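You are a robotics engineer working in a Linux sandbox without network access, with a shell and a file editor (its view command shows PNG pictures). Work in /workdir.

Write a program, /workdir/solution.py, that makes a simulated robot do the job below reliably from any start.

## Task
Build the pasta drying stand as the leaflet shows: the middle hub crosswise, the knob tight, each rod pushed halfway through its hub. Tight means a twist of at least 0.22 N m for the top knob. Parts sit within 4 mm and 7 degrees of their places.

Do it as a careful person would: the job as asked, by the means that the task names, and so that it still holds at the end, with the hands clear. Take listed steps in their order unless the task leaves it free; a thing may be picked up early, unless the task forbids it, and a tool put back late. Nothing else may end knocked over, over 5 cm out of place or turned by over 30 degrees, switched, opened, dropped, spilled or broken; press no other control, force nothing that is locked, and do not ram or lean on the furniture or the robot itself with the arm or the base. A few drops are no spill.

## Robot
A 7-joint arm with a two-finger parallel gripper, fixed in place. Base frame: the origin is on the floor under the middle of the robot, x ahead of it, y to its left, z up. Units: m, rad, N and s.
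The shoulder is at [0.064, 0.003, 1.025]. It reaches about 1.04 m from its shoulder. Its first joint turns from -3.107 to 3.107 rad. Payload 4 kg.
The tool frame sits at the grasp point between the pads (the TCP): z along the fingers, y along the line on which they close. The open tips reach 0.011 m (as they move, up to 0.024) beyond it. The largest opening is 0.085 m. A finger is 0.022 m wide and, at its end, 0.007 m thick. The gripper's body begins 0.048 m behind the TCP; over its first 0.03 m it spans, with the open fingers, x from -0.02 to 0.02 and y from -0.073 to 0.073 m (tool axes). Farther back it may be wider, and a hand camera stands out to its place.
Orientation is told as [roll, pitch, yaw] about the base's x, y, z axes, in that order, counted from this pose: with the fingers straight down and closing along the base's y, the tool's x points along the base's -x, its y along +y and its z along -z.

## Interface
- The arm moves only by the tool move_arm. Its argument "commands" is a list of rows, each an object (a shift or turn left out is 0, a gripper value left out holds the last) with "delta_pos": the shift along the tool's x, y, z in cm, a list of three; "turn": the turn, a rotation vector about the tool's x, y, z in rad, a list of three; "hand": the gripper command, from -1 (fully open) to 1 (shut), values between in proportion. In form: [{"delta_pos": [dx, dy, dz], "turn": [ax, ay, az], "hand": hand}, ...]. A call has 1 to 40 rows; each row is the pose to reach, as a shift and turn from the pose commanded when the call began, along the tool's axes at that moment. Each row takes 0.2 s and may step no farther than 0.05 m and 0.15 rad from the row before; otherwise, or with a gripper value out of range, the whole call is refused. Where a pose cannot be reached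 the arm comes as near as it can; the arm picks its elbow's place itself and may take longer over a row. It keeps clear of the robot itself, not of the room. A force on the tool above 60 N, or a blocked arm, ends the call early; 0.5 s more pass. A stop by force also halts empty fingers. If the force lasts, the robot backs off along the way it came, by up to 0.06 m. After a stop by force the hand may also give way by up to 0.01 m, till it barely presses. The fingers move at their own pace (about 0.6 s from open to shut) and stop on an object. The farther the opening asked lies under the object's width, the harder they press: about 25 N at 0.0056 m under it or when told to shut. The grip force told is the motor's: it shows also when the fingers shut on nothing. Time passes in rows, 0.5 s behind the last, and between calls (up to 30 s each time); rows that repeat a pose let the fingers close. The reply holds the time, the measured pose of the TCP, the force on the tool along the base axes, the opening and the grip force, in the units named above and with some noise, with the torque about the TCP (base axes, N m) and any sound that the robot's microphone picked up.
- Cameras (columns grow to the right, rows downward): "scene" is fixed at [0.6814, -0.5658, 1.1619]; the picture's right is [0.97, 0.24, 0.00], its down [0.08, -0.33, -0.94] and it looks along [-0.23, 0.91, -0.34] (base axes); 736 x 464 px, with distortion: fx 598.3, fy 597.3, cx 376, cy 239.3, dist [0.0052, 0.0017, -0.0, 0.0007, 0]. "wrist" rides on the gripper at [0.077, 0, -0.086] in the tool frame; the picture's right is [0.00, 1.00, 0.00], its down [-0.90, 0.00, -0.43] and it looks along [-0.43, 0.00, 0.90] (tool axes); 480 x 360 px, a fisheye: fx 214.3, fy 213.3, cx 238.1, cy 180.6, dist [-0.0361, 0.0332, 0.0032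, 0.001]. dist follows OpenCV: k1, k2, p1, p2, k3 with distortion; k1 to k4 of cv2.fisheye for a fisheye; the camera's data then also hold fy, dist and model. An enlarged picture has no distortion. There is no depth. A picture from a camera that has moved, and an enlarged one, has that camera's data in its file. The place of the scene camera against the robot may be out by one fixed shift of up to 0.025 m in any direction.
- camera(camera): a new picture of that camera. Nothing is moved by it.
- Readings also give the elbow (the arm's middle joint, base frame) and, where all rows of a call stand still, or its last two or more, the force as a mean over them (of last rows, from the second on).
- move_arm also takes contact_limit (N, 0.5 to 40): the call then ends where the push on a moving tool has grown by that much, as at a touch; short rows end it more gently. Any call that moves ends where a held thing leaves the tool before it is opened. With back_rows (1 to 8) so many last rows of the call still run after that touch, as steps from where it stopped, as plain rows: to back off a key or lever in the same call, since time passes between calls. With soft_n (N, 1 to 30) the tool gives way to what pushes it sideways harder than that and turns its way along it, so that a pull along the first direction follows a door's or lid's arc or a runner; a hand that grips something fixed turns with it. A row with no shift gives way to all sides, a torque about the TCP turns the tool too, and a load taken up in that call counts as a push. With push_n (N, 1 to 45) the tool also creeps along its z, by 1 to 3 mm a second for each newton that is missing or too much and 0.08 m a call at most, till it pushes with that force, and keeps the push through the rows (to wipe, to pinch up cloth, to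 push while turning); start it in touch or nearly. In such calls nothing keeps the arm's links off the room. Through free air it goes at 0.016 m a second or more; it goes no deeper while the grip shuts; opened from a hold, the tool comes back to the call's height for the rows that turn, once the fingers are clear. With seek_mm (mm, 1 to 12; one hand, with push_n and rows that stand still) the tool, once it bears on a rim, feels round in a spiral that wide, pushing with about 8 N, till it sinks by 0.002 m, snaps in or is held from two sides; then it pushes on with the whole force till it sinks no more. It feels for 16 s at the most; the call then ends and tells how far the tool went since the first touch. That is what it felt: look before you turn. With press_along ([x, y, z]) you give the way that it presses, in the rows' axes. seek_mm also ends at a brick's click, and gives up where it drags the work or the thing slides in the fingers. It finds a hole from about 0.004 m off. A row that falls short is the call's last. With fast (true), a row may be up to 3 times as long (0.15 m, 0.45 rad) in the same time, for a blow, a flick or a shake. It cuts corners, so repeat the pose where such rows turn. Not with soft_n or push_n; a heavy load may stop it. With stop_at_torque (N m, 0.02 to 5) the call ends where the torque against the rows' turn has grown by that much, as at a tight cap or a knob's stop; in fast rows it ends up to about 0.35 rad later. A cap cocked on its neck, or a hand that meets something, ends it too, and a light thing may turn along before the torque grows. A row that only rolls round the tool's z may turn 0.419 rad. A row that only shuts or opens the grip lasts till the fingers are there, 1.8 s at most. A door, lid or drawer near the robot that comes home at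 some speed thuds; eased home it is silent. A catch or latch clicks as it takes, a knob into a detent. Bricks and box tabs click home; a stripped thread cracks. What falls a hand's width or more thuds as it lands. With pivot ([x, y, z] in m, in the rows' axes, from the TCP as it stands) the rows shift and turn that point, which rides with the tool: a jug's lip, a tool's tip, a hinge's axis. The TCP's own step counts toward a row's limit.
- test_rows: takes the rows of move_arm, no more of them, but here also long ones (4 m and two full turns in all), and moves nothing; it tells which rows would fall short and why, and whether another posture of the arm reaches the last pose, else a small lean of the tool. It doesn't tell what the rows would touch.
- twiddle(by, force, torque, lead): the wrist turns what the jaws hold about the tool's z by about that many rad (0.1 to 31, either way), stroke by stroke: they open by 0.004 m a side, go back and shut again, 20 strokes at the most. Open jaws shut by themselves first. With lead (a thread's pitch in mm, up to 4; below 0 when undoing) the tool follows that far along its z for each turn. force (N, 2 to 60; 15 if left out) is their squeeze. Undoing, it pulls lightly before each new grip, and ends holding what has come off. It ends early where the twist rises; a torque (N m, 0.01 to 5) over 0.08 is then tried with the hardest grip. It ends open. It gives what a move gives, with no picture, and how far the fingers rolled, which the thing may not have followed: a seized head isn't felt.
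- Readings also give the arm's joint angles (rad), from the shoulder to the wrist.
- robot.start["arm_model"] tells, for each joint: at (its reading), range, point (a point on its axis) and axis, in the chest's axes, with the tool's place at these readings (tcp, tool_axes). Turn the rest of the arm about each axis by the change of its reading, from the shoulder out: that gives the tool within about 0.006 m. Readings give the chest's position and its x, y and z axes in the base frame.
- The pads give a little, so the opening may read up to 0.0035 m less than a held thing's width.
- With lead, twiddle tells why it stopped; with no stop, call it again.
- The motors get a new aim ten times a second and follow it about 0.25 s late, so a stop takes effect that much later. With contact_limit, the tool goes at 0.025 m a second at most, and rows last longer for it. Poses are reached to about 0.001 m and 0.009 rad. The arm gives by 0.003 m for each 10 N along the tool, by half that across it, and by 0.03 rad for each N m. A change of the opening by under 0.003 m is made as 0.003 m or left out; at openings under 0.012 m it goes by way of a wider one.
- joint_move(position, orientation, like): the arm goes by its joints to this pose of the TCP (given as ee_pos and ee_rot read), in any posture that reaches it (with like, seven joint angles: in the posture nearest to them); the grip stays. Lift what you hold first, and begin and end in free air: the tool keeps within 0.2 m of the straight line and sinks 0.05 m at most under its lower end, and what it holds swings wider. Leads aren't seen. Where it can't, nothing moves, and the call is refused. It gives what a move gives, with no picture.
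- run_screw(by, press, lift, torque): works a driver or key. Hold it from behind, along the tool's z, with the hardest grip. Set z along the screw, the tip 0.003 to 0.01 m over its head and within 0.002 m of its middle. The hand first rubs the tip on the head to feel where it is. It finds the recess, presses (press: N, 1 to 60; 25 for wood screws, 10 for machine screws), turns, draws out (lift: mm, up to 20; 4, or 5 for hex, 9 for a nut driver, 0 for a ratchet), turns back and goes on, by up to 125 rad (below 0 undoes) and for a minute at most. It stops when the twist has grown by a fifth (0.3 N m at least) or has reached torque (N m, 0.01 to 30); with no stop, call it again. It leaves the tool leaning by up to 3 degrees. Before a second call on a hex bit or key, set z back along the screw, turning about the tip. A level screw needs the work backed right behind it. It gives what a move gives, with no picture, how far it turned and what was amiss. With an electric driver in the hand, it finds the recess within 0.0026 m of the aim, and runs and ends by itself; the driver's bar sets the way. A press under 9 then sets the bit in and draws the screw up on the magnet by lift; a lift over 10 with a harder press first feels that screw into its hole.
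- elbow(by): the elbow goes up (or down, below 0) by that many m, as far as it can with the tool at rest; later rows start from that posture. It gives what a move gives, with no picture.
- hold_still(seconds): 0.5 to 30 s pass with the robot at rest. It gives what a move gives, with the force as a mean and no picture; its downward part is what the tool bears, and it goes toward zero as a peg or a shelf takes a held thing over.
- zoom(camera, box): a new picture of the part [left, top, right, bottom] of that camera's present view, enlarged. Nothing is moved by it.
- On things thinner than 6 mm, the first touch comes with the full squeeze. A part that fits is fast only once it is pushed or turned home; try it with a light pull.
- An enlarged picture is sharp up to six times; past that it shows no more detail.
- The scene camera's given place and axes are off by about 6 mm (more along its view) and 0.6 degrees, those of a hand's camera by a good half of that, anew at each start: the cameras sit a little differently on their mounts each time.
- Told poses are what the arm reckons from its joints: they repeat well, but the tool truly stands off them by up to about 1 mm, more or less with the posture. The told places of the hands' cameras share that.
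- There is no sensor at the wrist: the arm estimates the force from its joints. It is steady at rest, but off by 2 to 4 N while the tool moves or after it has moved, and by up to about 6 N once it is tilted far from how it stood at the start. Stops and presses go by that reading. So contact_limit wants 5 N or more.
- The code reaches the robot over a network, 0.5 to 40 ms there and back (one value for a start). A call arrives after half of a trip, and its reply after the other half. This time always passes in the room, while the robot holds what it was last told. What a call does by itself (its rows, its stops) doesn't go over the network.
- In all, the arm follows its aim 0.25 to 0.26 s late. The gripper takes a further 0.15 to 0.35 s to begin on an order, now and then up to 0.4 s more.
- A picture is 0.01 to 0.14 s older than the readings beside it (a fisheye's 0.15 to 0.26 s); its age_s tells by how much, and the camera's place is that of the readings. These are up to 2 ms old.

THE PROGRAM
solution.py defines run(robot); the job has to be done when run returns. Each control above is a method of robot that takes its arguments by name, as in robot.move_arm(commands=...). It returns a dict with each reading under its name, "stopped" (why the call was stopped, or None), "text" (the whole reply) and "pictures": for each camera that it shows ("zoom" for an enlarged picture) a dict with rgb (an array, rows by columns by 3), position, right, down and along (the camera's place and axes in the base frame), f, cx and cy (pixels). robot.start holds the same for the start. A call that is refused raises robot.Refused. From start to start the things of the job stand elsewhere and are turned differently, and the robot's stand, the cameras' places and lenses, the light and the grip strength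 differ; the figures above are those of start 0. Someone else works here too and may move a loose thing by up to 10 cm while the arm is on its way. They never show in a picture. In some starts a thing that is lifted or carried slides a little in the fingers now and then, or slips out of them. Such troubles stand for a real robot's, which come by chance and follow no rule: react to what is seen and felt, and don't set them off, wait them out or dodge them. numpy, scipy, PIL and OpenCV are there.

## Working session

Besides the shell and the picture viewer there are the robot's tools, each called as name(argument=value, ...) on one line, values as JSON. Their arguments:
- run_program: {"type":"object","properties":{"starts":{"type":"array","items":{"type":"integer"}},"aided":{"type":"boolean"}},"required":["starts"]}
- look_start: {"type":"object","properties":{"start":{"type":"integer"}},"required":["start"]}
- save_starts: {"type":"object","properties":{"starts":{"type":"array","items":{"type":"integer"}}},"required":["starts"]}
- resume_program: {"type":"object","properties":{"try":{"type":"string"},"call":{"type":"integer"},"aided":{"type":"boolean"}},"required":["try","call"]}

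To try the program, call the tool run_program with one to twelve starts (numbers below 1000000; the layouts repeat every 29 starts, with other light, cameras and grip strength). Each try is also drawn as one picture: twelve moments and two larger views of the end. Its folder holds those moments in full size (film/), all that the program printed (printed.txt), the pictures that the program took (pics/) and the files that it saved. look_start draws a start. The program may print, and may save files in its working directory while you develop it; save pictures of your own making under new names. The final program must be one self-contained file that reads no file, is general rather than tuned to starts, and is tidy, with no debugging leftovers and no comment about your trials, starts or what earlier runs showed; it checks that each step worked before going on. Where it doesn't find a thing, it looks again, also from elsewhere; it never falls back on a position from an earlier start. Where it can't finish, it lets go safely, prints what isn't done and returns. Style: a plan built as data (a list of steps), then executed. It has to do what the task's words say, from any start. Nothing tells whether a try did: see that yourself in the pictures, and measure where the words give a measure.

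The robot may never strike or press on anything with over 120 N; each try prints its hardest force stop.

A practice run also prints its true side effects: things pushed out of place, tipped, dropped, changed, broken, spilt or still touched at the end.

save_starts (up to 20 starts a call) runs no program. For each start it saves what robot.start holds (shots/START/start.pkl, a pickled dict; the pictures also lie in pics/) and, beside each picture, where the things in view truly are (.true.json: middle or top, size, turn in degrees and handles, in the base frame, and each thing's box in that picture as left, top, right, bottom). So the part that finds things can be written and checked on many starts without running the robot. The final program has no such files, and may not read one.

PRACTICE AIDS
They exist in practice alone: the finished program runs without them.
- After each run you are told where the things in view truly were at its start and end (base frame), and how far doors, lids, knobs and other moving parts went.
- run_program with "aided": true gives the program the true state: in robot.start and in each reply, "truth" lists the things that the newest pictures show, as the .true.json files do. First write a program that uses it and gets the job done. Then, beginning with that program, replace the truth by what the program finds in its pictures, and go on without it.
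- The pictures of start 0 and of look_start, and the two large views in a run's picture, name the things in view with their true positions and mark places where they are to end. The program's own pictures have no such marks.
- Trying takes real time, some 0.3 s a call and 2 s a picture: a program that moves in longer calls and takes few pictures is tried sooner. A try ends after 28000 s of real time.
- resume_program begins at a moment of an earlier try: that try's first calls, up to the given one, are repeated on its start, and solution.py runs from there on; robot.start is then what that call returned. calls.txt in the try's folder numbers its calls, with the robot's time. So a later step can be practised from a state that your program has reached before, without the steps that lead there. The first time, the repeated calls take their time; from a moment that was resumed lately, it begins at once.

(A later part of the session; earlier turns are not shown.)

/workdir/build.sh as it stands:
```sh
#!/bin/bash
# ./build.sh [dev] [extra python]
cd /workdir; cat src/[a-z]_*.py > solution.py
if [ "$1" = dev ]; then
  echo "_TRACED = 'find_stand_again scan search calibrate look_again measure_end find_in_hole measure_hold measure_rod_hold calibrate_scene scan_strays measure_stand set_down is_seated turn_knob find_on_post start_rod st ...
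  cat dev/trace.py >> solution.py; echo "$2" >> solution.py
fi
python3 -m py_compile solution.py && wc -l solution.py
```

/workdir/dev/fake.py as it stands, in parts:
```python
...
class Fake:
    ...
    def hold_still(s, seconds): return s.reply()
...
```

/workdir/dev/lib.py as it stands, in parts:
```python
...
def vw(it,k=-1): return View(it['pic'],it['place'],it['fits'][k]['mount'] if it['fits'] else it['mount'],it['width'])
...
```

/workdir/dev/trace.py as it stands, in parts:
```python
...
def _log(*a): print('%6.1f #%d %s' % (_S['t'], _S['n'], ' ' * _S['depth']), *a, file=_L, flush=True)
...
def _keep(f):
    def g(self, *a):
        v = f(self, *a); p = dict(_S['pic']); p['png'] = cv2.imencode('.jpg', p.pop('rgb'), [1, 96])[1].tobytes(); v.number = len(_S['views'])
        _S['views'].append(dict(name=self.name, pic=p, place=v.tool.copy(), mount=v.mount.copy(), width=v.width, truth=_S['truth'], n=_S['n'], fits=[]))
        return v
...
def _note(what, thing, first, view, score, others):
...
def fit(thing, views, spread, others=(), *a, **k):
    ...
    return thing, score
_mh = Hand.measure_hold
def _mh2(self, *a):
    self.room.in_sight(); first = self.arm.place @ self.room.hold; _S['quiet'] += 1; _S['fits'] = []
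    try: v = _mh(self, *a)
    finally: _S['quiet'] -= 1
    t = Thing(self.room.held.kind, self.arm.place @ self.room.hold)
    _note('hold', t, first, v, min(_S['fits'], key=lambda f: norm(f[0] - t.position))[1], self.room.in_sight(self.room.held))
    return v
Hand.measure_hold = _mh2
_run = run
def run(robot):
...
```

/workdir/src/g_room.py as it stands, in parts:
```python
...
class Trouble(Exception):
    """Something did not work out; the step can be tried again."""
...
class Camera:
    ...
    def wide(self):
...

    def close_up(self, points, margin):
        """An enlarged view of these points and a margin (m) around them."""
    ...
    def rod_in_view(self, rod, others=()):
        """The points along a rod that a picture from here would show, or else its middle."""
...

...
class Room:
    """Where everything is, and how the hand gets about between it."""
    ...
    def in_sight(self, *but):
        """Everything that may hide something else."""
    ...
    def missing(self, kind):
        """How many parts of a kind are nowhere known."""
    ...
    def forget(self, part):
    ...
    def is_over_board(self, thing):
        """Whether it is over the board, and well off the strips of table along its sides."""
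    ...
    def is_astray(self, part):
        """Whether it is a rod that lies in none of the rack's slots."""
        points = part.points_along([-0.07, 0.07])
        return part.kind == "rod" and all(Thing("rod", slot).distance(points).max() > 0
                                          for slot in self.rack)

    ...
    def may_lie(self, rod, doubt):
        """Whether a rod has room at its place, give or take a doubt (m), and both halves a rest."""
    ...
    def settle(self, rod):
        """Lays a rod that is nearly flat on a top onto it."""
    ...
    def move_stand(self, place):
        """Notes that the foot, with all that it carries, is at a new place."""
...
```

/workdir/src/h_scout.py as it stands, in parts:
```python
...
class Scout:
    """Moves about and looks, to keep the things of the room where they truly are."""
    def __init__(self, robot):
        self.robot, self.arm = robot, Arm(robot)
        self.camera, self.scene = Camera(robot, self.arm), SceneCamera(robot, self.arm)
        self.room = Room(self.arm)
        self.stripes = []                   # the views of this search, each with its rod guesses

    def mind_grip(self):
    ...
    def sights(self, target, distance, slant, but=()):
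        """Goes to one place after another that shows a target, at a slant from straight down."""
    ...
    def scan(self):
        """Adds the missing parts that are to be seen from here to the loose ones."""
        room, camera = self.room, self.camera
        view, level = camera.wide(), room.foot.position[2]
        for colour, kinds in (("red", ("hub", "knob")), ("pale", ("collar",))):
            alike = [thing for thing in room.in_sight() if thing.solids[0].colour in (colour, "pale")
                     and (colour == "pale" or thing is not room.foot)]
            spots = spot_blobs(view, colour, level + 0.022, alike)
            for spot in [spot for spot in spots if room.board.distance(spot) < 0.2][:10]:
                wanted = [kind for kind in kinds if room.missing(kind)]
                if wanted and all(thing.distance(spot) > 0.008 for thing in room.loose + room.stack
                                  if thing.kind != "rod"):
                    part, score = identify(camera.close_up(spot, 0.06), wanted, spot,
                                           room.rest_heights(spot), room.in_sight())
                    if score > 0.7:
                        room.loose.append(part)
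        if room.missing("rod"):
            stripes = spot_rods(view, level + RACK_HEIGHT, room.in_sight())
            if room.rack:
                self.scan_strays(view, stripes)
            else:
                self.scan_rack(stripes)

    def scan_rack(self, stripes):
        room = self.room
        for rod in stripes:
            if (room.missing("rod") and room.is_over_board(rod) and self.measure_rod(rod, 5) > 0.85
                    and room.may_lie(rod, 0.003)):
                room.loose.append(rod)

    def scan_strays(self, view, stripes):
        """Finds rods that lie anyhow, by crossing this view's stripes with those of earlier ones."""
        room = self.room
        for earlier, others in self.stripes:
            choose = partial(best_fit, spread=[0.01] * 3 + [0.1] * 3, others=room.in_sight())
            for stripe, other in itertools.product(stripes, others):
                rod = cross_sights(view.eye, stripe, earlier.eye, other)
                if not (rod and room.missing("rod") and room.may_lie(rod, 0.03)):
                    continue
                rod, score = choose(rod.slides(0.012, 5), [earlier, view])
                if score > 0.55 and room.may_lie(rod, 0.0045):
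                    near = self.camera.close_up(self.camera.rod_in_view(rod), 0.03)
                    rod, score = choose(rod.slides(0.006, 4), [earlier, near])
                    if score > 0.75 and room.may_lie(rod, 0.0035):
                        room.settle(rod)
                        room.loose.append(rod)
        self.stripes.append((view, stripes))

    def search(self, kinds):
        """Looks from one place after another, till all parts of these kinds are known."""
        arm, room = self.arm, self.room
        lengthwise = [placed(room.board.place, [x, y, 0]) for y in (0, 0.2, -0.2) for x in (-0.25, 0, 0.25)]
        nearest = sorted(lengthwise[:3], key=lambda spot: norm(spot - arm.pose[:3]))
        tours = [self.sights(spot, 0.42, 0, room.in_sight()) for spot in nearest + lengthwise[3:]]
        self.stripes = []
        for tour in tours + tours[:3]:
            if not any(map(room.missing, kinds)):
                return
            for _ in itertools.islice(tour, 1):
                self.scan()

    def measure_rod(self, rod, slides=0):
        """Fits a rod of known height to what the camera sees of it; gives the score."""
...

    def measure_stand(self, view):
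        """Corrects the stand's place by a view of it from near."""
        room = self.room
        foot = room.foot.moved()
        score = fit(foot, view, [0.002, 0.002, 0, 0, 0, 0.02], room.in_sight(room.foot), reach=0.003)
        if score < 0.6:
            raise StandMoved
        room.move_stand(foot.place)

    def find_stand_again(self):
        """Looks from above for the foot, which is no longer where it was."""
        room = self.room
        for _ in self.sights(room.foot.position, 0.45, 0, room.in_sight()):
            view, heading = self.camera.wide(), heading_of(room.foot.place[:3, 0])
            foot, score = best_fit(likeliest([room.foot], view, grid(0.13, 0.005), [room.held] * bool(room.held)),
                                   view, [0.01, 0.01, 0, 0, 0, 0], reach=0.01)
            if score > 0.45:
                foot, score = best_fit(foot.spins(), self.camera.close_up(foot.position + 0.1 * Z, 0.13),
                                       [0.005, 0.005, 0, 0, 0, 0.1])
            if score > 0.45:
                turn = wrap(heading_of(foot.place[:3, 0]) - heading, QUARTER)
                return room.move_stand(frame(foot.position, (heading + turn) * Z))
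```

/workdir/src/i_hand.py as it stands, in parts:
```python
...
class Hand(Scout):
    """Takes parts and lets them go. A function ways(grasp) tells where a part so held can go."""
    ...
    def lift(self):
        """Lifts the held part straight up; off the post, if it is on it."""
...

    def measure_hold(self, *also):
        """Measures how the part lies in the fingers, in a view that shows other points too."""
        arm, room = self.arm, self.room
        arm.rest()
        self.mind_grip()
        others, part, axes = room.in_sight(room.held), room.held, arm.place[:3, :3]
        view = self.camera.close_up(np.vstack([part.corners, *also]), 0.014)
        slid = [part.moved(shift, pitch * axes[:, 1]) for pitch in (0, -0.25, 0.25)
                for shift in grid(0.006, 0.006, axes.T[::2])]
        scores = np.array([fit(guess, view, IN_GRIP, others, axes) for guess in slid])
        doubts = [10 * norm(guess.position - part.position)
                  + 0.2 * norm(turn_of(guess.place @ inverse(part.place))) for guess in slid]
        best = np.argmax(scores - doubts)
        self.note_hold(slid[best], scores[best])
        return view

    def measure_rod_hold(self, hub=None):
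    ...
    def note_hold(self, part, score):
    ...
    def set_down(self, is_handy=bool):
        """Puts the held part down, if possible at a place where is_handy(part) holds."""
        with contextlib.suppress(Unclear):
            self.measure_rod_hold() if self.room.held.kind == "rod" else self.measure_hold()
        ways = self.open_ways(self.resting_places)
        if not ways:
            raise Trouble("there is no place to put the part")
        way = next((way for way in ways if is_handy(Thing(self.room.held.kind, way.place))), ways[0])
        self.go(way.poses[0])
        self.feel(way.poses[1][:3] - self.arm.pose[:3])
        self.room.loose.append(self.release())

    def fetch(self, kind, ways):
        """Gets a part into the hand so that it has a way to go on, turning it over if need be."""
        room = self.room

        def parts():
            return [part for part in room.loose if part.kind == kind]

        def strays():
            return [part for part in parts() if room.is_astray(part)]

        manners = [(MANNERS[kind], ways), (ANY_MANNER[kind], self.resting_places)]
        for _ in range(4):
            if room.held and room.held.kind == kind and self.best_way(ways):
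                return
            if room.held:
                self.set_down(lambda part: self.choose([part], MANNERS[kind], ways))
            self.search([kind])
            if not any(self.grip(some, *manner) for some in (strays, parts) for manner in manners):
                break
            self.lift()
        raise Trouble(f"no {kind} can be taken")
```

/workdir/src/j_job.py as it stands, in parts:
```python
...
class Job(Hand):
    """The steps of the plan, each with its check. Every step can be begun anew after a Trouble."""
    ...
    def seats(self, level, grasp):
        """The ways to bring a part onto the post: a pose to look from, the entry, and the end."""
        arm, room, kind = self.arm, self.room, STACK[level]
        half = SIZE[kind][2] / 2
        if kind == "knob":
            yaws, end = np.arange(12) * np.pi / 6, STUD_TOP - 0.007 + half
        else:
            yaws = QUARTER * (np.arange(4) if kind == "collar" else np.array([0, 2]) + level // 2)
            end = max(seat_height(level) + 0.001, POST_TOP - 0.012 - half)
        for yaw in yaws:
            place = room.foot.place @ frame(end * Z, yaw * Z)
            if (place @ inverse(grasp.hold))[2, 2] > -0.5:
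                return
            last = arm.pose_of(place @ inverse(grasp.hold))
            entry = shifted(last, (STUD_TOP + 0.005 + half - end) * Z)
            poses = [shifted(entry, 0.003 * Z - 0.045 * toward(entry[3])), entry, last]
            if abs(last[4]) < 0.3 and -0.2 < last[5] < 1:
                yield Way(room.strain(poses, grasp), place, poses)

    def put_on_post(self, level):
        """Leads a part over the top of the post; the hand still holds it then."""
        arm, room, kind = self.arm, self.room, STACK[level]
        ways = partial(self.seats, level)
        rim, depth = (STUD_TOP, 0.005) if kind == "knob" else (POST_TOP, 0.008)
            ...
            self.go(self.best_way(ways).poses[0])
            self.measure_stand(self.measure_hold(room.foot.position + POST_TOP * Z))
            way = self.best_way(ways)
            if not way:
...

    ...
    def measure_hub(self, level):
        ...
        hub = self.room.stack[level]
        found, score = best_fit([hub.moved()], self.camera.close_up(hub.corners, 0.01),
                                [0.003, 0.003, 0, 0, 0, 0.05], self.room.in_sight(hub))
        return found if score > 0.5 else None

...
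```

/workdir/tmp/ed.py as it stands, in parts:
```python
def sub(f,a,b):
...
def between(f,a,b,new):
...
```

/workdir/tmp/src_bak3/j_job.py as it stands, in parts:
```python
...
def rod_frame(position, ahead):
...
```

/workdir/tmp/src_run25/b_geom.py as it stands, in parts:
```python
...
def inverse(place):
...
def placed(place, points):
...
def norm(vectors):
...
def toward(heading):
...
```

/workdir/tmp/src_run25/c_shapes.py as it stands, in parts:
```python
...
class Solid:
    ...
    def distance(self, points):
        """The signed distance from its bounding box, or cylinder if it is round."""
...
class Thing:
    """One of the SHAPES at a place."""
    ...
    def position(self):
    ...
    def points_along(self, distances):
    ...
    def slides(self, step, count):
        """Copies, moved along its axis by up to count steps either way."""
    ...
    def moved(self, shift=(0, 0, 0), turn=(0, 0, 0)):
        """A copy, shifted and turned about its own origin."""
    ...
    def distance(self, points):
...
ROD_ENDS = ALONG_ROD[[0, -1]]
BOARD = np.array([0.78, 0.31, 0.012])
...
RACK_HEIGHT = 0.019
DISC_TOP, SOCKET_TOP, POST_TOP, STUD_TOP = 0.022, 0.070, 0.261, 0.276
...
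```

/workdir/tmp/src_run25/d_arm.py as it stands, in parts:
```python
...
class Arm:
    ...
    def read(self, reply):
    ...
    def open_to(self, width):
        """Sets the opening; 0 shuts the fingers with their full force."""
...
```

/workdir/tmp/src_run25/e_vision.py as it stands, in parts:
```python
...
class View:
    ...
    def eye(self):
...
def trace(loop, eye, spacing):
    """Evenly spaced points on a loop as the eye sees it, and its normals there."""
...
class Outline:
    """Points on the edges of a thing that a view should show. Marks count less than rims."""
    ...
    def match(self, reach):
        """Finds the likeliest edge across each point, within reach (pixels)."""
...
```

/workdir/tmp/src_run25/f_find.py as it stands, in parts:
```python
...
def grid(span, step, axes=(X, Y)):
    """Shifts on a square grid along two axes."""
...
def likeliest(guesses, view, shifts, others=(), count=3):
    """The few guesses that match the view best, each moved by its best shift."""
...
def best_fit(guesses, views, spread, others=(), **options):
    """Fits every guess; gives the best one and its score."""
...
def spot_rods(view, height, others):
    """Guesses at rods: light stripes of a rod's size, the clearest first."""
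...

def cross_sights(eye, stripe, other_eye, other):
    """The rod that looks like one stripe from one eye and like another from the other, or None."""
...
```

View /workdir/tmp/m.png

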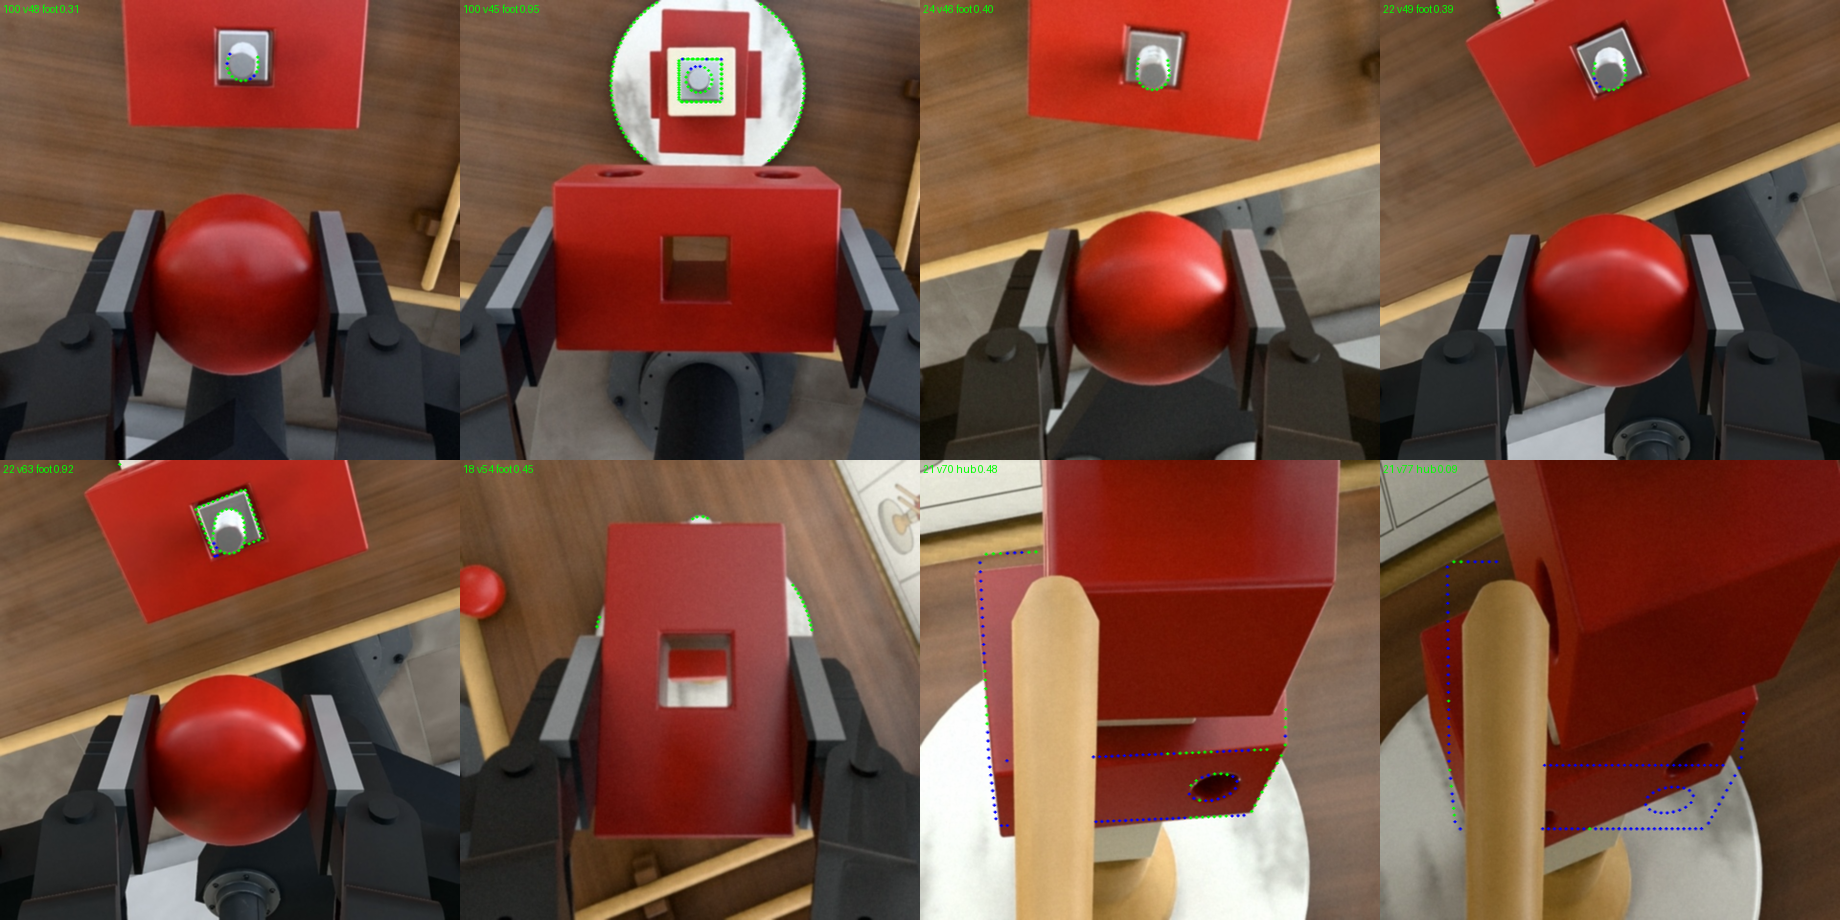

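```bash
cd /workdir && awk '/second rod of the top hub/{p=1} p' runs/030_start119/log.txt | head -60 | cut -c1-200; echo; grep -B8 "slipped" runs/030_start100/log.txt | cut -c1-200
```

```text
 948.1 #567  carry_out ===== push the second rod of the top hub halfway through (real 1136)
 948.1 #567   start_rod 
 948.1 #567    fetch 
 948.1 #567     search 
 949.7 #568     go [679  65 832] [45  0 25]
 954.5 #571     look_again 
 955.5 #573      best/9 v123 rod 0.99 [684.8  71.7 771.5] moved [0.1 0.2 0. ] [ 0.  0. -0.] err [ 0.8 -0.3  0.5] tilt 90 ends [0.5 0.5]
 955.5 #573      best/1 v123 rod 0.99 [684.8  71.7 771.5] moved [-0.  0.  0.] [ 0.  0. -0.] err [ 0.8 -0.3  0.5] tilt 90 ends [0.5 0.5]
 955.5 #573      measure_end 
 955.5 #574       best/9 v124 rod 0.94 [684.4  71.3 771.5] moved [-0.3 -0.4 -0. ] [0. 0. 0.] err [ 0.4 -0.7  0.5] tilt 90 ends [0.5 0.5]
 955.5 #574     go [678  65 832] [45  0 25]
 957.7 #575     close_on rod [695  82 782] [45  0 25] w 0.010 cost 8.83
 963.3 #578     !! move_arm stopped in row 4: the held thing left the tool None [0.694, 0.0815, 0.8274] 0.0  
 964.3 #579     TROUBLE the part slipped out of the fingers
 964.3 #579   start_rod 
 964.3 #579    fetch 
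 964.3 #579     search 
 964.3 #579      go [ 586  133 1057] [45  0 25]
 967.4 #581      scan 
 968.4 #583       scan_strays 
 968.4 #583      go [ 409  310 1057] [45  0 25]
 973.9 #586      scan 
 974.9 #588       scan_strays 
 974.9 #588      go [ 233  487 1057] [45  0 25]
 979.6 #590      scan 
 980.6 #592       scan_strays 
 980.6 #592        best/11 v127 rod 0.52 [526.6  84.2 813.6] moved [-32.2 -37.2 -34.3] [-0.5  0.5 -0.1] err [-155.4   14.2   42.6] tilt 90 ends [-33.2 118.4]
 980.6 #592        best/11 v127 rod 0.79 [353.6 255.3 902.2] moved [ 6.8  5.2 23.7] [-0.1  1.1 -0.3] err [-121.4  -35.7  -32.8] tilt 90 ends [-162.2   96.5]
 980.6 #592        best/11 v127 rod 0.79 [353.7 255.3 902.2] moved [ 6.9  5.2 23.7] [-0.1  1.1 -0.3] err [-121.3  -35.7  -32.8] tilt 90 ends [-162.2   96.5]
 980.6 #592        best/11 v127 rod 0.44 [ 402.6  304.  1004.1] moved [-6.2 -7.6 -3.7] [ 2.  -1.6 -0.4] err [-74.4 -16.    5.1] tilt 90 ends [-74.9  85. ]
 980.6 #592        best/11 v127 rod 0.43 [ 402.   304.3 1004.1] moved [-6.7 -7.3 -3.7] [ 1.9 -1.8 -0.2] err [-75.  -15.7   5.1] tilt 90 ends [-74.9  85.1]
 980.6 #592        best/11 v127 rod 0.43 [ 402.6  304.  1004. ] moved [-6.1 -7.7 -3.8] [ 2.  -1.6 -0.4] err [-74.4 -16.    5. ] tilt 90 ends [-74.9  84.9]
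 980.6 #592      go [ 444   -8 1057] [45  0 25]
 999.1 #599      scan 
1000.1 #601       scan_strays 
1000.1 #601        best/11 v128 rod 0.83 [253.5 256.9 738.1] moved [ 31.4 -36.6   2.7] [0.  0.1 0.2] err [-222.5  -61.1 -132.9] tilt 90 ends [-133.1 -132.8]
1000.1 #601        best/11 v128 rod 0.83 [253.5 256.9 738.1] moved [ 31.4 -36.6   2.7] [0.  0.1 0.2] err [-222.5  -61.1 -132.9] tilt 90 ends [-133.1 -132.8]
1000.1 #601        best/11 v128 rod 0.81 [368.6 143.3 737.2] moved [ 40.1 -44.1   3.4] [-0.   0.   0.2] err [-133.4 -144.7 -133.8] tilt 90 ends [-133.8 -133.8]
1000.1 #601        best/11 v128 rod 0.81 [368.6 143.3 737.2] moved [ 40.1 -44.1   3.4] [-0.   0.   0.2] err [-133.4 -144.7 -133.8] tilt 90 ends [-133.8 -133.8]
1000.1 #601      go [ 268  169 1057] [45  0 25]
1008.7 #603      scan 
1009.7 #605       scan_strays 
1009.7 #605        best/11 v129 rod 0.87 [161.5 349.7 738.6] moved [ 31.5 -36.5   2.2] [-0.3 -0.3 -0.1] err [-314.5   31.7 -132.4] tilt 90 ends [-133.6 -131.3]
1009.7 #605        best/11 v129 rod 0.90 [292.4 218.9 738.5] moved [ 14.5 -19.5   2.1] [0.4 0.5 0.1] err [-183.6  -99.1 -132.5] tilt 90 ends [-134.  -130.9]
1009.7 #605        best/11 v129 rod 0.25 [539.7  91.8 954.3] moved [-33.7 -40.5  25.5] [-0.2  0.2  0.1] err [  64.7 -199.2   19.3] tilt 90 ends [-35.9  74.5]
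1009.7 #605        best/11 v129 rod 0.40 [276.8 513.9 752.4] moved [-1.5 -0.9 -0.4] [0.4 0.4 0.3] err [-199.2  195.9 -118.6] tilt 90 ends [-120.1 -117.1]
1009.7 #605        best/11 v129 rod 0.83 [233.  278.4 736.2] moved [-44.9  39.9   1.4] [-0.4 -0.4 -0.1] err [-243.   -39.6 -134.8] tilt 90 ends [-136.2 -133.4]
1009.7 #605        best/11 v129 rod 0.35 [268.9 521.7 753.3] moved [-9.4  7.8 -0.7] [0.2 0.2 0.2] err [-207.1  203.7 -117.7] tilt 90 ends [-118.5 -116.9]
1009.7 #605        best/11 v129 rod 0.36 [269.3 521.1 753.3] moved [-9.1  7.8 -1.6] [0.9 1.  1.4] err [-206.7  203.1 -117.7] tilt 90 ends [-122.  -113.5]
1009.7 #605      go [  90  315 1067] [68  0 11]
1024.4 #609      scan 
1025.4 #611       scan_strays 
1025.4 #611        best/11 v130 rod 0.87 [304.5 207.5 739.2] moved [ 40.8 -44.9   3.1] [0.1 0.1 0.4] err [-171.5 -110.5 -131.8] tilt 90 ends [-132.1 -131.5]
1025.4 #611        best/11 v130 rod 0.84 [153.4 358.6 740.5] moved [ 22.6 -28.6   1.1] [-0.  -0.  -0.1] err [-322.6   40.6 -130.5] tilt 90 ends [-130.6 -130.4]
1025.4 #611        best/11 v130 rod 0.40 [490.6  41.1 805.8] moved [-6.3 -8.1  6.8] [-0.2 -0.  -0.4] err [-191.4  -28.9   34.8] tilt 90 ends [-13.9  83.4]
1025.4 #611        best/11 v130 rod 0.84 [161.9 350.2 738.5] moved [ 31.  -37.2   2. ] [ 0.4  0.4 -0.2] err [-314.1   32.2 -132.5] tilt 90 ends [-133.9 -131.1]
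1025.4 #611        best/11 v130 rod 0.41 [274.9 515.5 752.5] moved [-1.8 -0.9 -0.1] [0.3 0.3 0.3] err [-201.1  197.5 -118.5] tilt 90 ends [-119.6 -117.3]
1025.4 #611        best/11 v130 rod 0.67 [493.5  84.1 846.4] moved [ 12.5 -18.2  -9.4] [-0.4  0.3 -1. ] err [-188.5   14.1   75.4] tilt 90 ends [ 14.6 136.2]
1025.4 #611        best/11 v130 rod 0.29 [306.3 481.9 800.3] moved [ 33.2 -34.7   0.7] [0.2 0.2 0.3] err [-169.7  163.9  -70.7] tilt 90 ends [-71.4 -70. ]
1025.4 #611        best/11 v130 rod 0.50 [487.1  67.8 811.2] moved [-17.   24.5  19.2] [ 0.3  0.6 -0.6] err [-194.9   -2.2   40.2] tilt 90 ends [-31.2 111.7]

 407.2 #297    search 
 409.6 #298    go [351 390 835] [60  0  9]
 412.6 #300    look_again 
 413.7 #302     fit v66 knob 0.96 [356.2 398.2 769.8] moved [ 0.4 -0.4 -0.6] [ 0.   0.  -0.1] err [0.2 0.2 0.8] tilt 0
 413.7 #302    go [351 390 834] [60  0  9]
 415.1 #303    close_on knob [355 397 780] [60  0  9] w 0.038 cost 0.44
 421.2 #306    !! move_arm stopped in row 4: the held thing left the tool None [0.3551, 0.3969, 0.8248] 0.026  
 422.2 #307    !! hold_still  thud [0.3551, 0.3969, 0.8247] 0.0  
 422.2 #307    TROUBLE the part slipped out of the fingers
```

View /workdir/runs/030_start119/film.png

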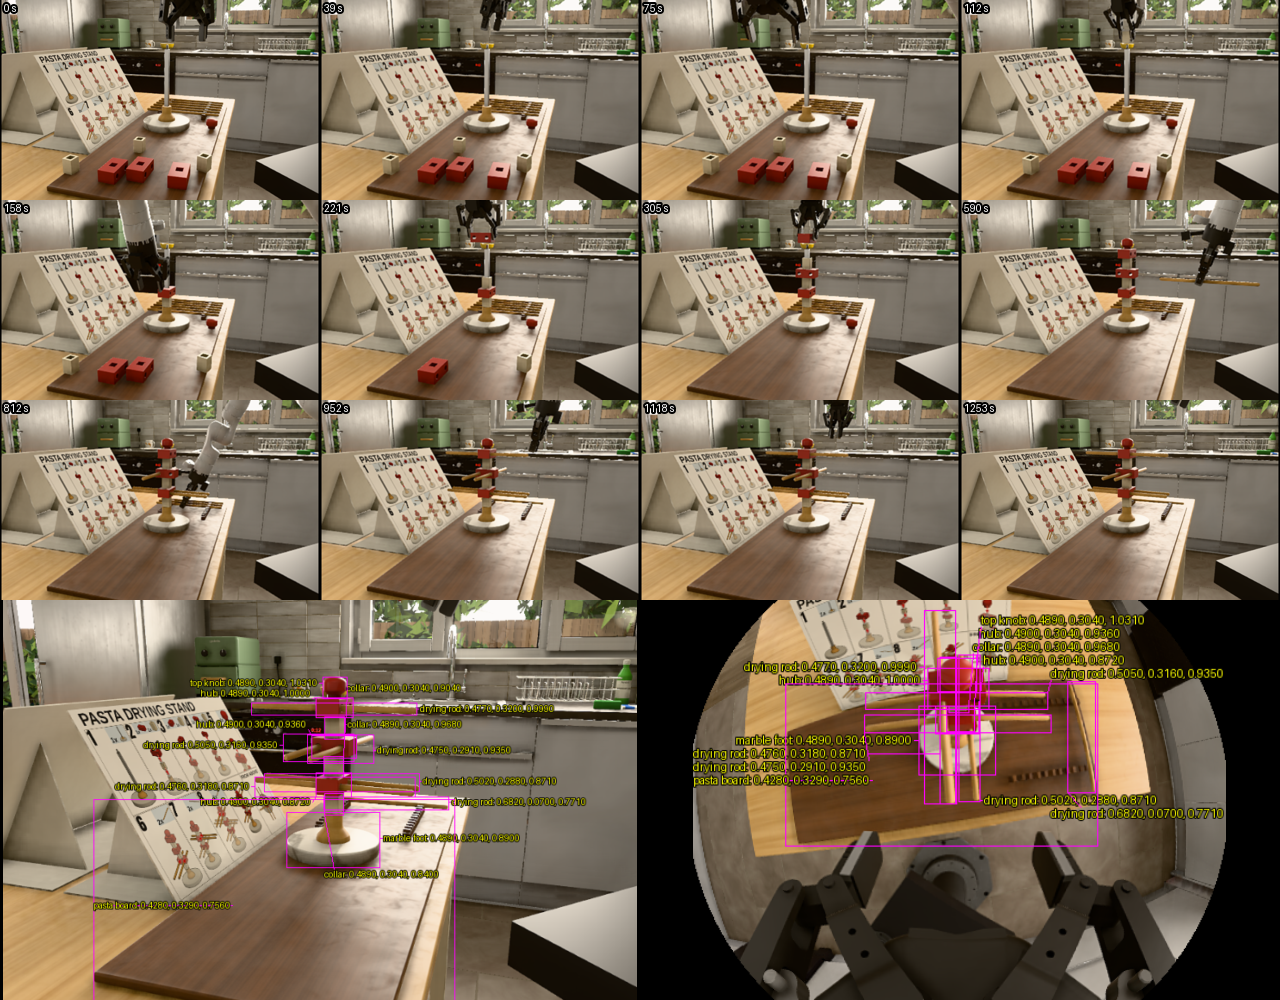

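```bash
cd /workdir && cat > tmp/s2.py <<'E'
import glob,re
for f in sorted(glob.glob('/workdir/runs/*/log.txt')):
    L=open(f).read().split('\n'); last=None; n=0
    for i,l in enumerate(L):
        if 'close_on' in l: last=l; n+=1
        if ('slipped' in l or 'slid too far' in l) and 'TROUBLE' in l:
            pre=[x for x in L[max(0,i-4):i] if '!!' in x]
            print(f.split('/')[3],'grip',n,re.sub(r'\s+',' ',last)[:60],'|',re.sub(r'\s+',' ',pre[0] if pre else l)[:130])
E
python3 tmp/s2.py; ls runs/*/log.txt | wc -l
```

```text
018_start100 grip 11  865.1 #563 close_on rod [531 404 796] [44 0 16] w 0.010 cos |  893.3 #586 !! move_arm stopped in row 4: the held thing left the tool; the commanded pose is now the measured one thud [0.3293, 0
018_start91 grip 16  822.9 #516 close_on rod [704 215 781] [45 0 25] w 0.010 cos |  828.4 #519 !! move_arm stopped in row 4: the held thing left the tool; the commanded pose is now the measured one None [0.7042, 0
021_start119 grip 6  294.3 #213 close_on hub [242 572 782] [133 0 20] w 0.040 co |  303.0 #217 !! move_arm stopped in row 5: the held thing left the tool thud [0.2719, 0.4825, 0.9255] 0.0295 
021_start122 grip 16  914.7 #580 close_on rod [565 141 782] [45 0 26] w 0.010 cos |  977.9 #625 !! move_arm stopped in row 3: the held thing left the tool None [0.4355, 0.1371, 0.9552] 0.0 
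021_start124 grip 20 1045.9 #722 close_on rod [659 46 781] [45 0 26] w 0.010 cost | 1051.4 #725 !! move_arm stopped in row 4: the held thing left the tool None [0.6586, 0.0464, 0.8267] 0.0 
021_start126 grip 12  704.3 #409 close_on rod [548 234 782] [45 0 16] w 0.010 cos |  711.6 #413 !! move_arm stopped in row 8: the held thing left the tool None [0.5076, 0.319, 0.9201] 0.0 
021_start126 grip 17  860.8 #550 close_on rod [626 154 781] [45 0 25] w 0.010 cos |  866.1 #553 !! move_arm stopped in row 4: the held thing left the tool None [0.6264, 0.1547, 0.8251] 0.0 
026_start126 grip 4  205.5 #160 close_on hub [149 587 781] [134 0 20] w 0.040 co |  211.6 #163 !! move_arm stopped in row 4: the held thing left the tool None [0.1487, 0.5858, 0.8272] 0.0295 
026_start126 grip 15  815.1 #500 close_on rod [571 206 784] [45 0 25] w 0.010 cos |  827.1 #510 TROUBLE the rod has slid too far in the fingers
027_start100 grip 6  252.5 #189 close_on hub [238 792 777] [73 0 20] w 0.066 cos |  260.5 #193 !! move_arm stopped in row 5: the held thing left the tool None [0.2482, 0.6825, 0.8964] 0.0196 
027_start118 grip 2  162.6 #139 close_on hub [214 620 782] [ 9 0 20] w 0.040 cos |  170.8 #144 !! move_arm stopped in row 1: the held thing left the tool None [0.2927, 0.5253, 0.9144] 0.0 
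027_start118 grip 9  602.0 #335 close_on rod [549 221 783] [45 0 16] w 0.010 cos |  613.0 #345 TROUBLE the rod has slid too far in the fingers
027_start12 grip 4  223.9 #173 close_on hub [355 620 780] [160 0 20] w 0.040 co |  233.2 #178 !! move_arm stopped in row 5: the held thing left the tool thud [0.3006, 0.4686, 0.9387] 0.0164 
027_start14 grip 2  138.2 #103 close_on hub [145 623 782] [133 0 20] w 0.040 co |  144.3 #106 !! move_arm stopped in row 4: the held thing left the tool None [0.1443, 0.6226, 0.8271] 0.0 
030_start100 grip 9  415.1 #303 close_on knob [355 397 780] [60 0 9] w 0.038 cos |  421.2 #306 !! move_arm stopped in row 4: the held thing left the tool None [0.3551, 0.3969, 0.8248] 0.026 
030_start118 grip 6  341.8 #259 close_on hub [214 620 781] [ 9 0 20] w 0.040 cos |  349.5 #263 !! move_arm stopped in row 5: the held thing left the tool thud [0.2867, 0.5332, 0.9065] 0.0295 
030_start119 grip 18  957.7 #575 close_on rod [695 82 782] [45 0 25] w 0.010 cost |  963.3 #578 !! move_arm stopped in row 4: the held thing left the tool None [0.694, 0.0815, 0.8274] 0.0 
030_start124 grip 7  337.7 #222 close_on collar [221 550 782] [-17 0 20] w 0.026 |  346.5 #227 !! move_arm stopped in row 5: the held thing left the tool thud [0.3271, 0.378, 0.9801] 0.0 
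030_start23 grip 8  549.0 #273 close_on rod [636 286 781] [45 0 16] w 0.010 cos |  560.7 #283 TROUBLE the rod has slid too far in the fingers
030_start23 grip 19  991.7 #600 close_on rod [766 154 780] [45 0 25] w 0.010 cos | 1004.2 #611 TROUBLE the rod has slid too far in the fingers
030_start25 grip 2  128.1 #94 close_on hub [123 677 782] [78 0 20] w 0.040 cost |  135.6 #98 !! move_arm stopped in row 6: the held thing left the tool None [0.1664, 0.6151, 0.892] 0.0184 
67
```

```bash
cd /workdir && cp -r src tmp/src_run30 && cat > tmp/e31.py <<'E'
exec(open('/workdir/tmp/ed.py').read())
F='src/f_find.py'
s=open(F).read(); i=s.index('def cross_sights')
s=s[:i]+'''def lookalikes(stripe, eye, heights):
    """The rods, with their ends at these heights, that the eye sees along the same stripe."""
    rays = stripe.points_along(ROD_ENDS) - eye
    pairs = [eye + rays * ((np.array(pair) - eye[2]) / rays[:, 2])[:, None]
             for pair in itertools.product(heights, repeat=2)]
    return [Thing("rod", rod_frame((one + other) / 2, other - one)) for one, other in pairs]


def shows_end(rod, view, others):
    """Whether the view has an edge across the rod where one of its ends should be."""
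    outline = Outline(rod, view, others, spacing=1.5)
    if not outline.scale:
        return False
    is_sharp = (outline.match(3).weights > 0.5) & (np.abs(outline.offsets) < 2)
    tips = [is_sharp[np.abs(outline.points[:, 2] - end) < 0.002] for end in ROD_ENDS]
    return any(len(tip) > 2 and tip.mean() > 0.6 for tip in tips)
'''
open(F,'w').write(s)
F='src/h_scout.py'
sub(F,'''        self.room = Room(self.arm)
        self.stripes = []                   # the views of this search, each with its rod guesses
''','''        self.room = Room(self.arm)
''')
sub(F,'''        self.stripes = []
''','')
between(F,'''        if room.missing("rod"):
            stripes''','''    def search(self''','''        if room.missing("rod"):
            self.scan_rack(view)
        if room.missing("rod") and room.rack:
            self.scan_strays(view)

    def scan_rack(self, view):
        room = self.room
        for rod in spot_rods(view, room.foot.position[2] + RACK_HEIGHT, room.in_sight()):
            if (room.missing("rod") and room.is_over_board(rod) and self.measure_rod(rod, 5) > 0.85
                    and room.may_lie(rod, 0.003) and not room.is_astray(rod)):
                room.loose.append(rod)

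    def scan_strays(self, view):
        """Finds rods that lie anyhow: each is guessed from here, then measured from other sides."""
        room, camera, others = self.room, self.camera, self.room.in_sight()
        heights = room.foot.position[2] + np.array([0.012, 0.07, 0.13, 0.19])
        choose = partial(best_fit, spread=[0.02] * 3 + [0.15] * 3, others=others)
        suspects = []
        for stripe in [rod for height in heights[::2] for rod in spot_rods(view, height, others)[:4]]:
            near = camera.close_up(camera.rod_in_view(stripe), 0.06)
            rod = choose(lookalikes(stripe, view.eye, heights), near)[0]
            rod, score = choose(rod.slides(0.006, 12), near)
            if score > 0.7 and room.may_lie(rod, 0.015) and shows_end(rod, near, others):
                suspects.append((score, rod, [near]))
        for _, rod, views in sorted(suspects, key=lambda suspect: -suspect[0]):
            for _ in itertools.islice(self.sights(rod.position, 0.35, 0.4), 2):
                views.append(camera.close_up(camera.rod_in_view(rod), 0.03))
                rod, score = choose(rod.slides(0.006, 3), views, reach=0.008)
            if len(views) > 1 and score > 0.7 and room.may_lie(rod, 0.004):
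                room.settle(rod)
                room.loose.append(rod)
                return

''')
between(F,'''    def measure_stand(self, view):''','''        if score < 0.6:
            raise StandMoved''','''    def measure_stand(self):
        """Corrects the stand's place by a look at the top of its post."""
        room = self.room
        foot, view = room.foot.moved(), self.camera.close_up(room.foot.position + POST_TOP * Z, 0.02)
        score = fit(foot, view, [0.002, 0.002, 0, 0, 0, 0.05], room.in_sight(room.foot), reach=0.003)
''')
s=open(F).read(); i=s.index('    def find_stand_again')
s=s[:i]+'''    def find_stand_again(self):
        """Looks from above for the foot, and for its heading at the highest hub or else the post."""
        room, camera = self.room, self.camera
        mark = [room.foot, *(part for part in room.stack if part.kind == "hub")][-1]
        for _ in itertools.islice(self.sights(room.foot.position, 0.45, 0, room.in_sight()), 4):
            view, others = camera.wide(), [room.held] if room.held else []
            foot, score = best_fit(likeliest([room.foot], view, grid(0.13, 0.005), others), view,
                                   [0.01, 0.01, 0, 0, 0, 0], others, reach=0.01)
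            if score > 0.4:
                room.move_stand(foot.place)
                found, score = best_fit([mark.moved(turn=yaw * Z) for yaw in np.arange(-4, 5) * 0.17],
                                        camera.close_up(mark.corners, 0.02),
                                        [0.003, 0.003, 0, 0, 0, 0.1], room.in_sight(mark))
                if score > 0.55:
                    return room.move_stand(found.place @ inverse(mark.place) @ room.foot.place)
'''
open(F,'w').write(s)
F='src/g_room.py'
sub(F,'''        return part.kind == "rod" and all(Thing("rod", slot).distance(points).max() > 0
                                          for slot in self.rack)''','''        gaps = [Thing("rod", slot).distance(points).max() for slot in self.rack]
        return part.kind == "rod" and min(gaps, default=0) > 0''')
F='src/i_hand.py'
sub(F,'''    def measure_hold(self, *also):
        """Measures how the part lies in the fingers, in a view that shows other points too."""''','''    def measure_hold(self):
        """Measures how the part lies in the fingers."""''')
sub(F,'view = self.camera.close_up(np.vstack([part.corners, *also]), 0.014)','view = self.camera.close_up(part.corners, 0.014)')
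sub(F,'''        self.note_hold(slid[best], scores[best])
        return view
''','''        self.note_hold(slid[best], scores[best])
''')
sub(F,'''                break
            self.lift()
        raise Trouble(f"no {kind} can be taken")''','''                break
            self.lift()
        for part in strays():
            room.forget(part)
        raise Trouble(f"no {kind} can be taken")''')
F='src/j_job.py'
sub(F,'''            self.measure_stand(self.measure_hold(room.foot.position + POST_TOP * Z))
''','''            self.measure_hold()
            self.measure_stand()
''')
sub(F,'0.003 * Z - 0.045 * toward(entry[3])','0.003 * Z - 0.06 * toward(entry[3])')
sub(F,'''        found, score = best_fit([hub.moved()], self.camera.close_up(hub.corners, 0.01),
                                [0.003, 0.003, 0, 0, 0, 0.05], self.room.in_sight(hub))''','''        found, score = best_fit([hub.moved(turn=yaw * Z) for yaw in np.arange(-2, 3) * 0.05],
                                self.camera.close_up(hub.corners, 0.01),
                                [0.003, 0.003, 0, 0, 0, 0.05], self.room.in_sight(hub))''')
E
python3 tmp/e31.py && cat tmp/ed.py && sed -n 1,200p dev/fake.py
```

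```text
def sub(f,a,b):
    f='/workdir/'+f; s=open(f).read(); assert s.count(a)==1,(f,a,s.count(a))
    open(f,'w').write(s.replace(a,b))
def between(f,a,b,new):
    f='/workdir/'+f; s=open(f).read(); i=s.index(a); j=s.index(b,i+1) if b else len(s)
    open(f,'w').write(s[:i]+new+s[j:])
# kinematic dry run of the planner on the true layouts
import sys, json, pickle, time
exec(open('/workdir/dev/lib.py').read())
exec(open('/workdir/dev/kin.py').read())
class Fake:
    class Refused(Exception): pass
    def __init__(s, n):
        s.start = pickle.load(open(f'/workdir/shots/{n}/start.pkl','rb')); s.arm = Arm(s); s.place = s.arm.place; s.width = 0.085; s.rows = 0; s.job = None
        s.K = Kin(s.start); s.q = s.K.ik(s.place, s.arm.joints); s.q3 = 0; s.short = 0; s.swings = []; s.lim = 9
    def reply(s, stopped=None):
        return {'ee_pos': s.place[:3,3], 'ee_rot': Rotation.from_matrix(s.place[:3,:3] @ READING_ZERO).as_euler('xyz'), 'grip_width': s.width, 'joint angles': s.q.copy(), 'stopped': stopped}
    def move_arm(s, commands, **k):
        base = s.place; prev = np.eye(4)
        for c in commands:
            st = frame(np.array(c.get('delta_pos', [0,0,0]))/100, c.get('turn', [0,0,0])); d = inverse(prev) @ st
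            assert norm(d[:3,3]) <= 0.05 and norm(turn_of(d)) <= 0.15, d
            q = s.K.ik(base @ prev @ frame(d[:3,3]/2, turn_of(d)/2), s.q, 2); q = s.K.ik(base @ st, q, 2); prev = st
            m = np.minimum(q - s.K.lim[:,0], s.K.lim[:,1] - q)
            if s.swings: s.lim = min(s.lim, m.min()); s.q3 = max(s.q3, abs(q[2]))
            if m.min() < -0.03: s.short += 1; print('  short', q, tool_pose(base@st)); break
            s.q = q; s.place = base @ st; s.rows += 1
            if 'hand' in c: s.width = (1 - c['hand']) * 0.0425 or s.job.next_width
        return s.reply()
    def hold_still(s, seconds): return s.reply()
    def joint_move(s, position, orientation, like):
        s.place = frame(position, Rotation.from_euler('xyz', orientation).as_matrix() @ READING_ZERO); q = s.K.ik(s.place, like, 6)
        d = max(norm(placed(s.K.fk(x)[0], [[0,0,0],[.16,0,0],[-.12,0,0]]) - placed(s.place, [[0,0,0],[.16,0,0],[-.12,0,0]])).max() for x in np.linspace(s.q, q, 7)[1:])
        s.swings.append('%.1f:%d/%d' % (s.q[2], 1000*d, 1000*min(9, s.job.room.gap() if s.job.room.foot else 9))); s.q = q
        return s.reply()
    def elbow(s, by):
        top = s.arm.posture(s.place[None])[1][0][2]; s.nel += 1
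        for _ in range(80):
            F, pts, axs = s.K.fk(s.q)
            if pts[3][2] > top - 0.006: break
            J = np.vstack([np.cross(axs, F[:3,3]-pts).T, axs.T]); n = np.linalg.svd(J)[2][-1]
            q = max((s.K.ik(s.place, s.q + k*n, 1) for k in (0.05, -0.05)), key=lambda q: s.K.fk(q)[1][3][2])
            if s.K.fk(q)[1][3][2] < pts[3][2]: break
            s.q = q
        return s.reply()
    nel = 0
    def twiddle(s, **k): s.width = 0.054; return s.reply('torque')
class Dry(Job):
    def find_stand(s):
        r = s.room; T = s.T; s.overlook(0.8)
        r.foot = true_things(T, 'foot')[0]; yaw = heading_of(r.foot.place[:3,0]); yaw += round((s.arm.azimuth(r.foot.position) - yaw) / QUARTER) * QUARTER
        r.foot.place = frame(r.foot.position, yaw*Z)
        rods = true_things(T, 'rod'); u = toward(-np.pi/4); c = np.mean([x.position for x in rods], 0)
        b = c - 0.27*u; b[2] = 0.752; r.board = Thing('board', frame(b, -np.pi/4*Z)); r.tops = [r.board, Thing('table', r.board.place)]
        v = toward(np.pi/4); l = b + 0.165*v + LEAF*u; l[2] = 0.7455
        r.leaflet = Thing('leaflet', frame(l, -np.pi/4*Z) @ frame(turn=-0.523*X))
        tops, r.tops = r.tops, []
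        for lean, turn in CALIBRATION:
            pose = s.arm.pose_of(tool_frame(np.r_[r.foot.position + STUD_TOP * Z, s.arm.azimuth(r.foot.position), 0, lean]) @ frame(-0.06 * Z, turn * Z))
            if s.arm.ease(pose)[0] > 0: s.go(pose)
        r.tops = tops; s.n = 0; s.scan = lambda: None
        lengthwise = [placed(r.board.place, [x, 0, 0]) for x in (-0.25, 0, 0.25)]
        for spot in sorted(lengthwise, key=lambda spot: norm(spot - s.arm.pose[:3])): next(s.sights(spot, 0.42, 0, r.in_sight()))
        r.loose = [t for t in true_things(T) if t.kind in ('collar','hub','knob')] + [Thing('rod', rod_frame(x.position, v)) for x in rods]
    def search(s, kinds): pass
    def look_again(s, part): return True
    def close_on(s, g):
        s.next_width = g.width; s.out.append('%s[%d,%d,w%d,d%d%s]' % (g.part.kind[0], np.degrees(g.pose[3]), np.degrees(g.pose[5]), g.width*1000, round(norm(g.hold[:3,3])*1000), '')); Job.close_on(s, g)
    def measure_hold(s, *a): pass
    measure_rod_hold = calibrate_scene = measure_hold
    def measure_stand(s, v): pass
    def measure_hub(s, level): return s.room.stack[level].moved()
    def measure_end(s, rod): return True
    def knob_gap(s): return 0
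    def set_down(s, *a): s.out.append('SETDOWN'); Job.set_down(s, *a)
    def is_seated(s, level):
        next(s.sights(s.room.stack[level].position, 0.2, 0.6, s.room.in_sight())); return True
    def release(s, *a, **k):
        s.out.append('>(%d,%d,%d)' % tuple(np.degrees(s.arm.pose[3:]))); return Job.release(s, *a, **k)
TRIES = 2; LEAF = 0.0; QUIET = int(__import__("os").environ.get("Q",1))
PLAN = [p._replace(check=getattr(Dry, p.check.__name__)) for p in PLAN]
if __name__ == '__main__':
  for n in map(int, sys.argv[1:]):
    f = Fake(n); j = f.job = Dry(f); j.out = []; j.T = json.load(open(f'/workdir/shots/{n}/pics/000_scene.true.json'))['things']; t = time.time()
    ok = all(j.carry_out(step) or print('FAILED', step.what) for step in PLAN)
    print(n, ok, f.rows, '%.0fs' % (time.time() - t), 'q3 %.2f lim %.2f short %d el %d' % (f.q3, f.lim, f.short, f.nel), ' '.join(f.swings[1:]), '' if QUIET else ' '.join(j.out).replace(' >', '>') if len(sys.argv) < 5 or not ok else (len(j.out), j.out.count('SETDOWN'), [o for o in j.out if o[0]=='r' and ',25,' not in o and ',26,' not in o or o[0]=='>' and ',0,' not in o]), flush=True)
```

```bash
cd /workdir && sed -i 's/def measure_stand(s, v): pass/def measure_stand(s): pass/' dev/fake.py && python3 - <<'E'
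exec(open('/workdir/tmp/ed.py').read())
between('dev/trace.py','_mh = Hand.measure_hold','_run = run','''_mh = Hand.measure_hold
def _mh2(self):
    self.room.in_sight(); first = self.arm.place @ self.room.hold; _S['quiet'] += 1; _S['fits'] = []
    try: _mh(self)
    finally: _S['quiet'] -= 1
    t = Thing(self.room.held.kind, self.arm.place @ self.room.hold)
    _note('hold', t, first, _S['view'], min(_S['fits'], key=lambda f: norm(f[0] - t.position))[1], self.room.in_sight(self.room.held))
Hand.measure_hold = _mh2
''')
sub('dev/trace.py',"v.number = len(_S['views'])","v.number = len(_S['views']); _S['view'] = v")
E
cat > dev/drop.py <<'E'
# dev: drop each rod once somewhere on its way
TRIES = 5
_D = dict(done=set(), hole=None, legs=0, at=0, rng=None)
_fr = Job.start_rod
def _sr(self, level, side):
    if _D['rng'] is None: _D['rng'] = np.random.default_rng(int(self.room.foot.position[0] * 1e6))
    _D['hole'] = (level, side); _D['legs'] = 0; _D['at'] = _D['rng'].choice([0, 1, 1, 2, 2, 3, 4])
    try: return _fr(self, level, side)
    finally: _D['hole'] = None
Job.start_rod = _sr
_mg = Scout.mind_grip
def _mg2(self):
    room, arm = self.room, self.arm
    if room.held and _D['hole'] and _D['hole'] not in _D['done']:
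        room.in_sight(); off = np.abs(placed(inverse(room.board.place), room.held.position)[:2])
        hole = self.hole(*_D['hole'])
        if _D['legs'] >= _D['at'] and (off < BOARD[:2] / 2 - [0.02, 0.07]).all() and room.held.distance(hole) > 0.04:
            _D['done'].add(_D['hole']); _log('DROP', room.held.position * 1000, room.held.axis)
            arm.open_to(0.02); arm.open_to(0); arm.read(self.robot.hold_still(seconds=2))
        _D['legs'] += 1
    return _mg(self)
Scout.mind_grip = _mg2
E
sed -i "s/calibrate_scene scan_strays/calibrate_scene scan_rack scan_strays/" build.sh
timeout 500 python3 dev/fake.py 13 27 8 && ./build.sh dev "$(cat dev/drop.py)"
cat > tmp/s3.py <<'E'
exec(open('/workdir/dev/lib.py').read())
V=views('030_start119'); v=vw(V[125]); t=time.time()
S=spot_rods(v,0.771,[]); print(time.time()-t,[s.position for s in S])
L=lookalikes(S[0],v.eye,0.752+np.array([0.012,0.07,0.13,0.19]))
for s in S[:4]:
    t=time.time(); L=lookalikes(s,v.eye,0.752+np.array([0.012,0.07,0.13,0.19]))
    r,sc=best_fit(L,v,[0.02]*3+[0.15]*3); r,sc=best_fit(r.slides(0.006,12),v,[0.02]*3+[0.15]*3); print(time.time()-t,r.position*1000,r.axis,sc,shows_end(r,v,[]))
E
python3 tmp/s3.py
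```

```text
13 True 1629 16s q3 0.55 lim 0.13 short 0 el 8 -0.4:3/55 0.4:3/60 0.4:7/74 -0.2:0/85 0.4:4/28 0.3:1/85 
27 True 1765 33s q3 0.91 lim 0.06 short 0 el 17 -0.4:1/50 0.6:4/79 0.4:6/83 0.6:1/48 0.4:7/90 -0.1:0/86 0.4:0/44 0.4:5/43 -0.8:1/36 0.5:1/29 -0.4:4/91 0.4:5/42 -0.4:4/37 0.4:0/28 0.4:1/50 0.5:1/61 -0.8:34/82 
8 True 1811 46s q3 0.84 lim 0.13 short 0 el 12 -0.4:7/98 0.5:0/60 0.4:4/102 0.4:0/69 -0.1:0/97 0.4:1/79 0.4:4/59 0.5:8/28 -0.5:1/53 -0.3:1/97 
2045 solution.py
1.1312909126281738 [array([0.69, 0.08, 0.77]), array([0.23, 0.46, 0.77]), array([0.33, 0.54, 0.77]), array([0.26, 0.28, 0.77]), array([0.43, 0.3 , 0.77]), array([0.52, 0.32, 0.77]), array([0.35, 0.23, 0.77]), array([0.4 , 0.34, 0.77]), array([0.18, 0.35, 0.77]), array([0.49, 0.25, 0.77]), array([0.57, 0.42, 0.77]), array([0.3 , 0.26, 0.77])]
0.4199981689453125 [696.28  76.89 758.4 ] [0.71 0.7  0.  ] 0.8916702962354858 False
0.414104700088501 [407.01 341.38 947.17] [ 0.75  0.66 -0.01] 0.7875992395713521 True
0.40271854400634766 [405.85 542.55 804.26] [0.88 0.41 0.23] 0.5601107807727311 True
0.40247368812561035 [457.96 174.55 942.52] [-0.71  0.71  0.  ] 0.8728128033555985 False
```

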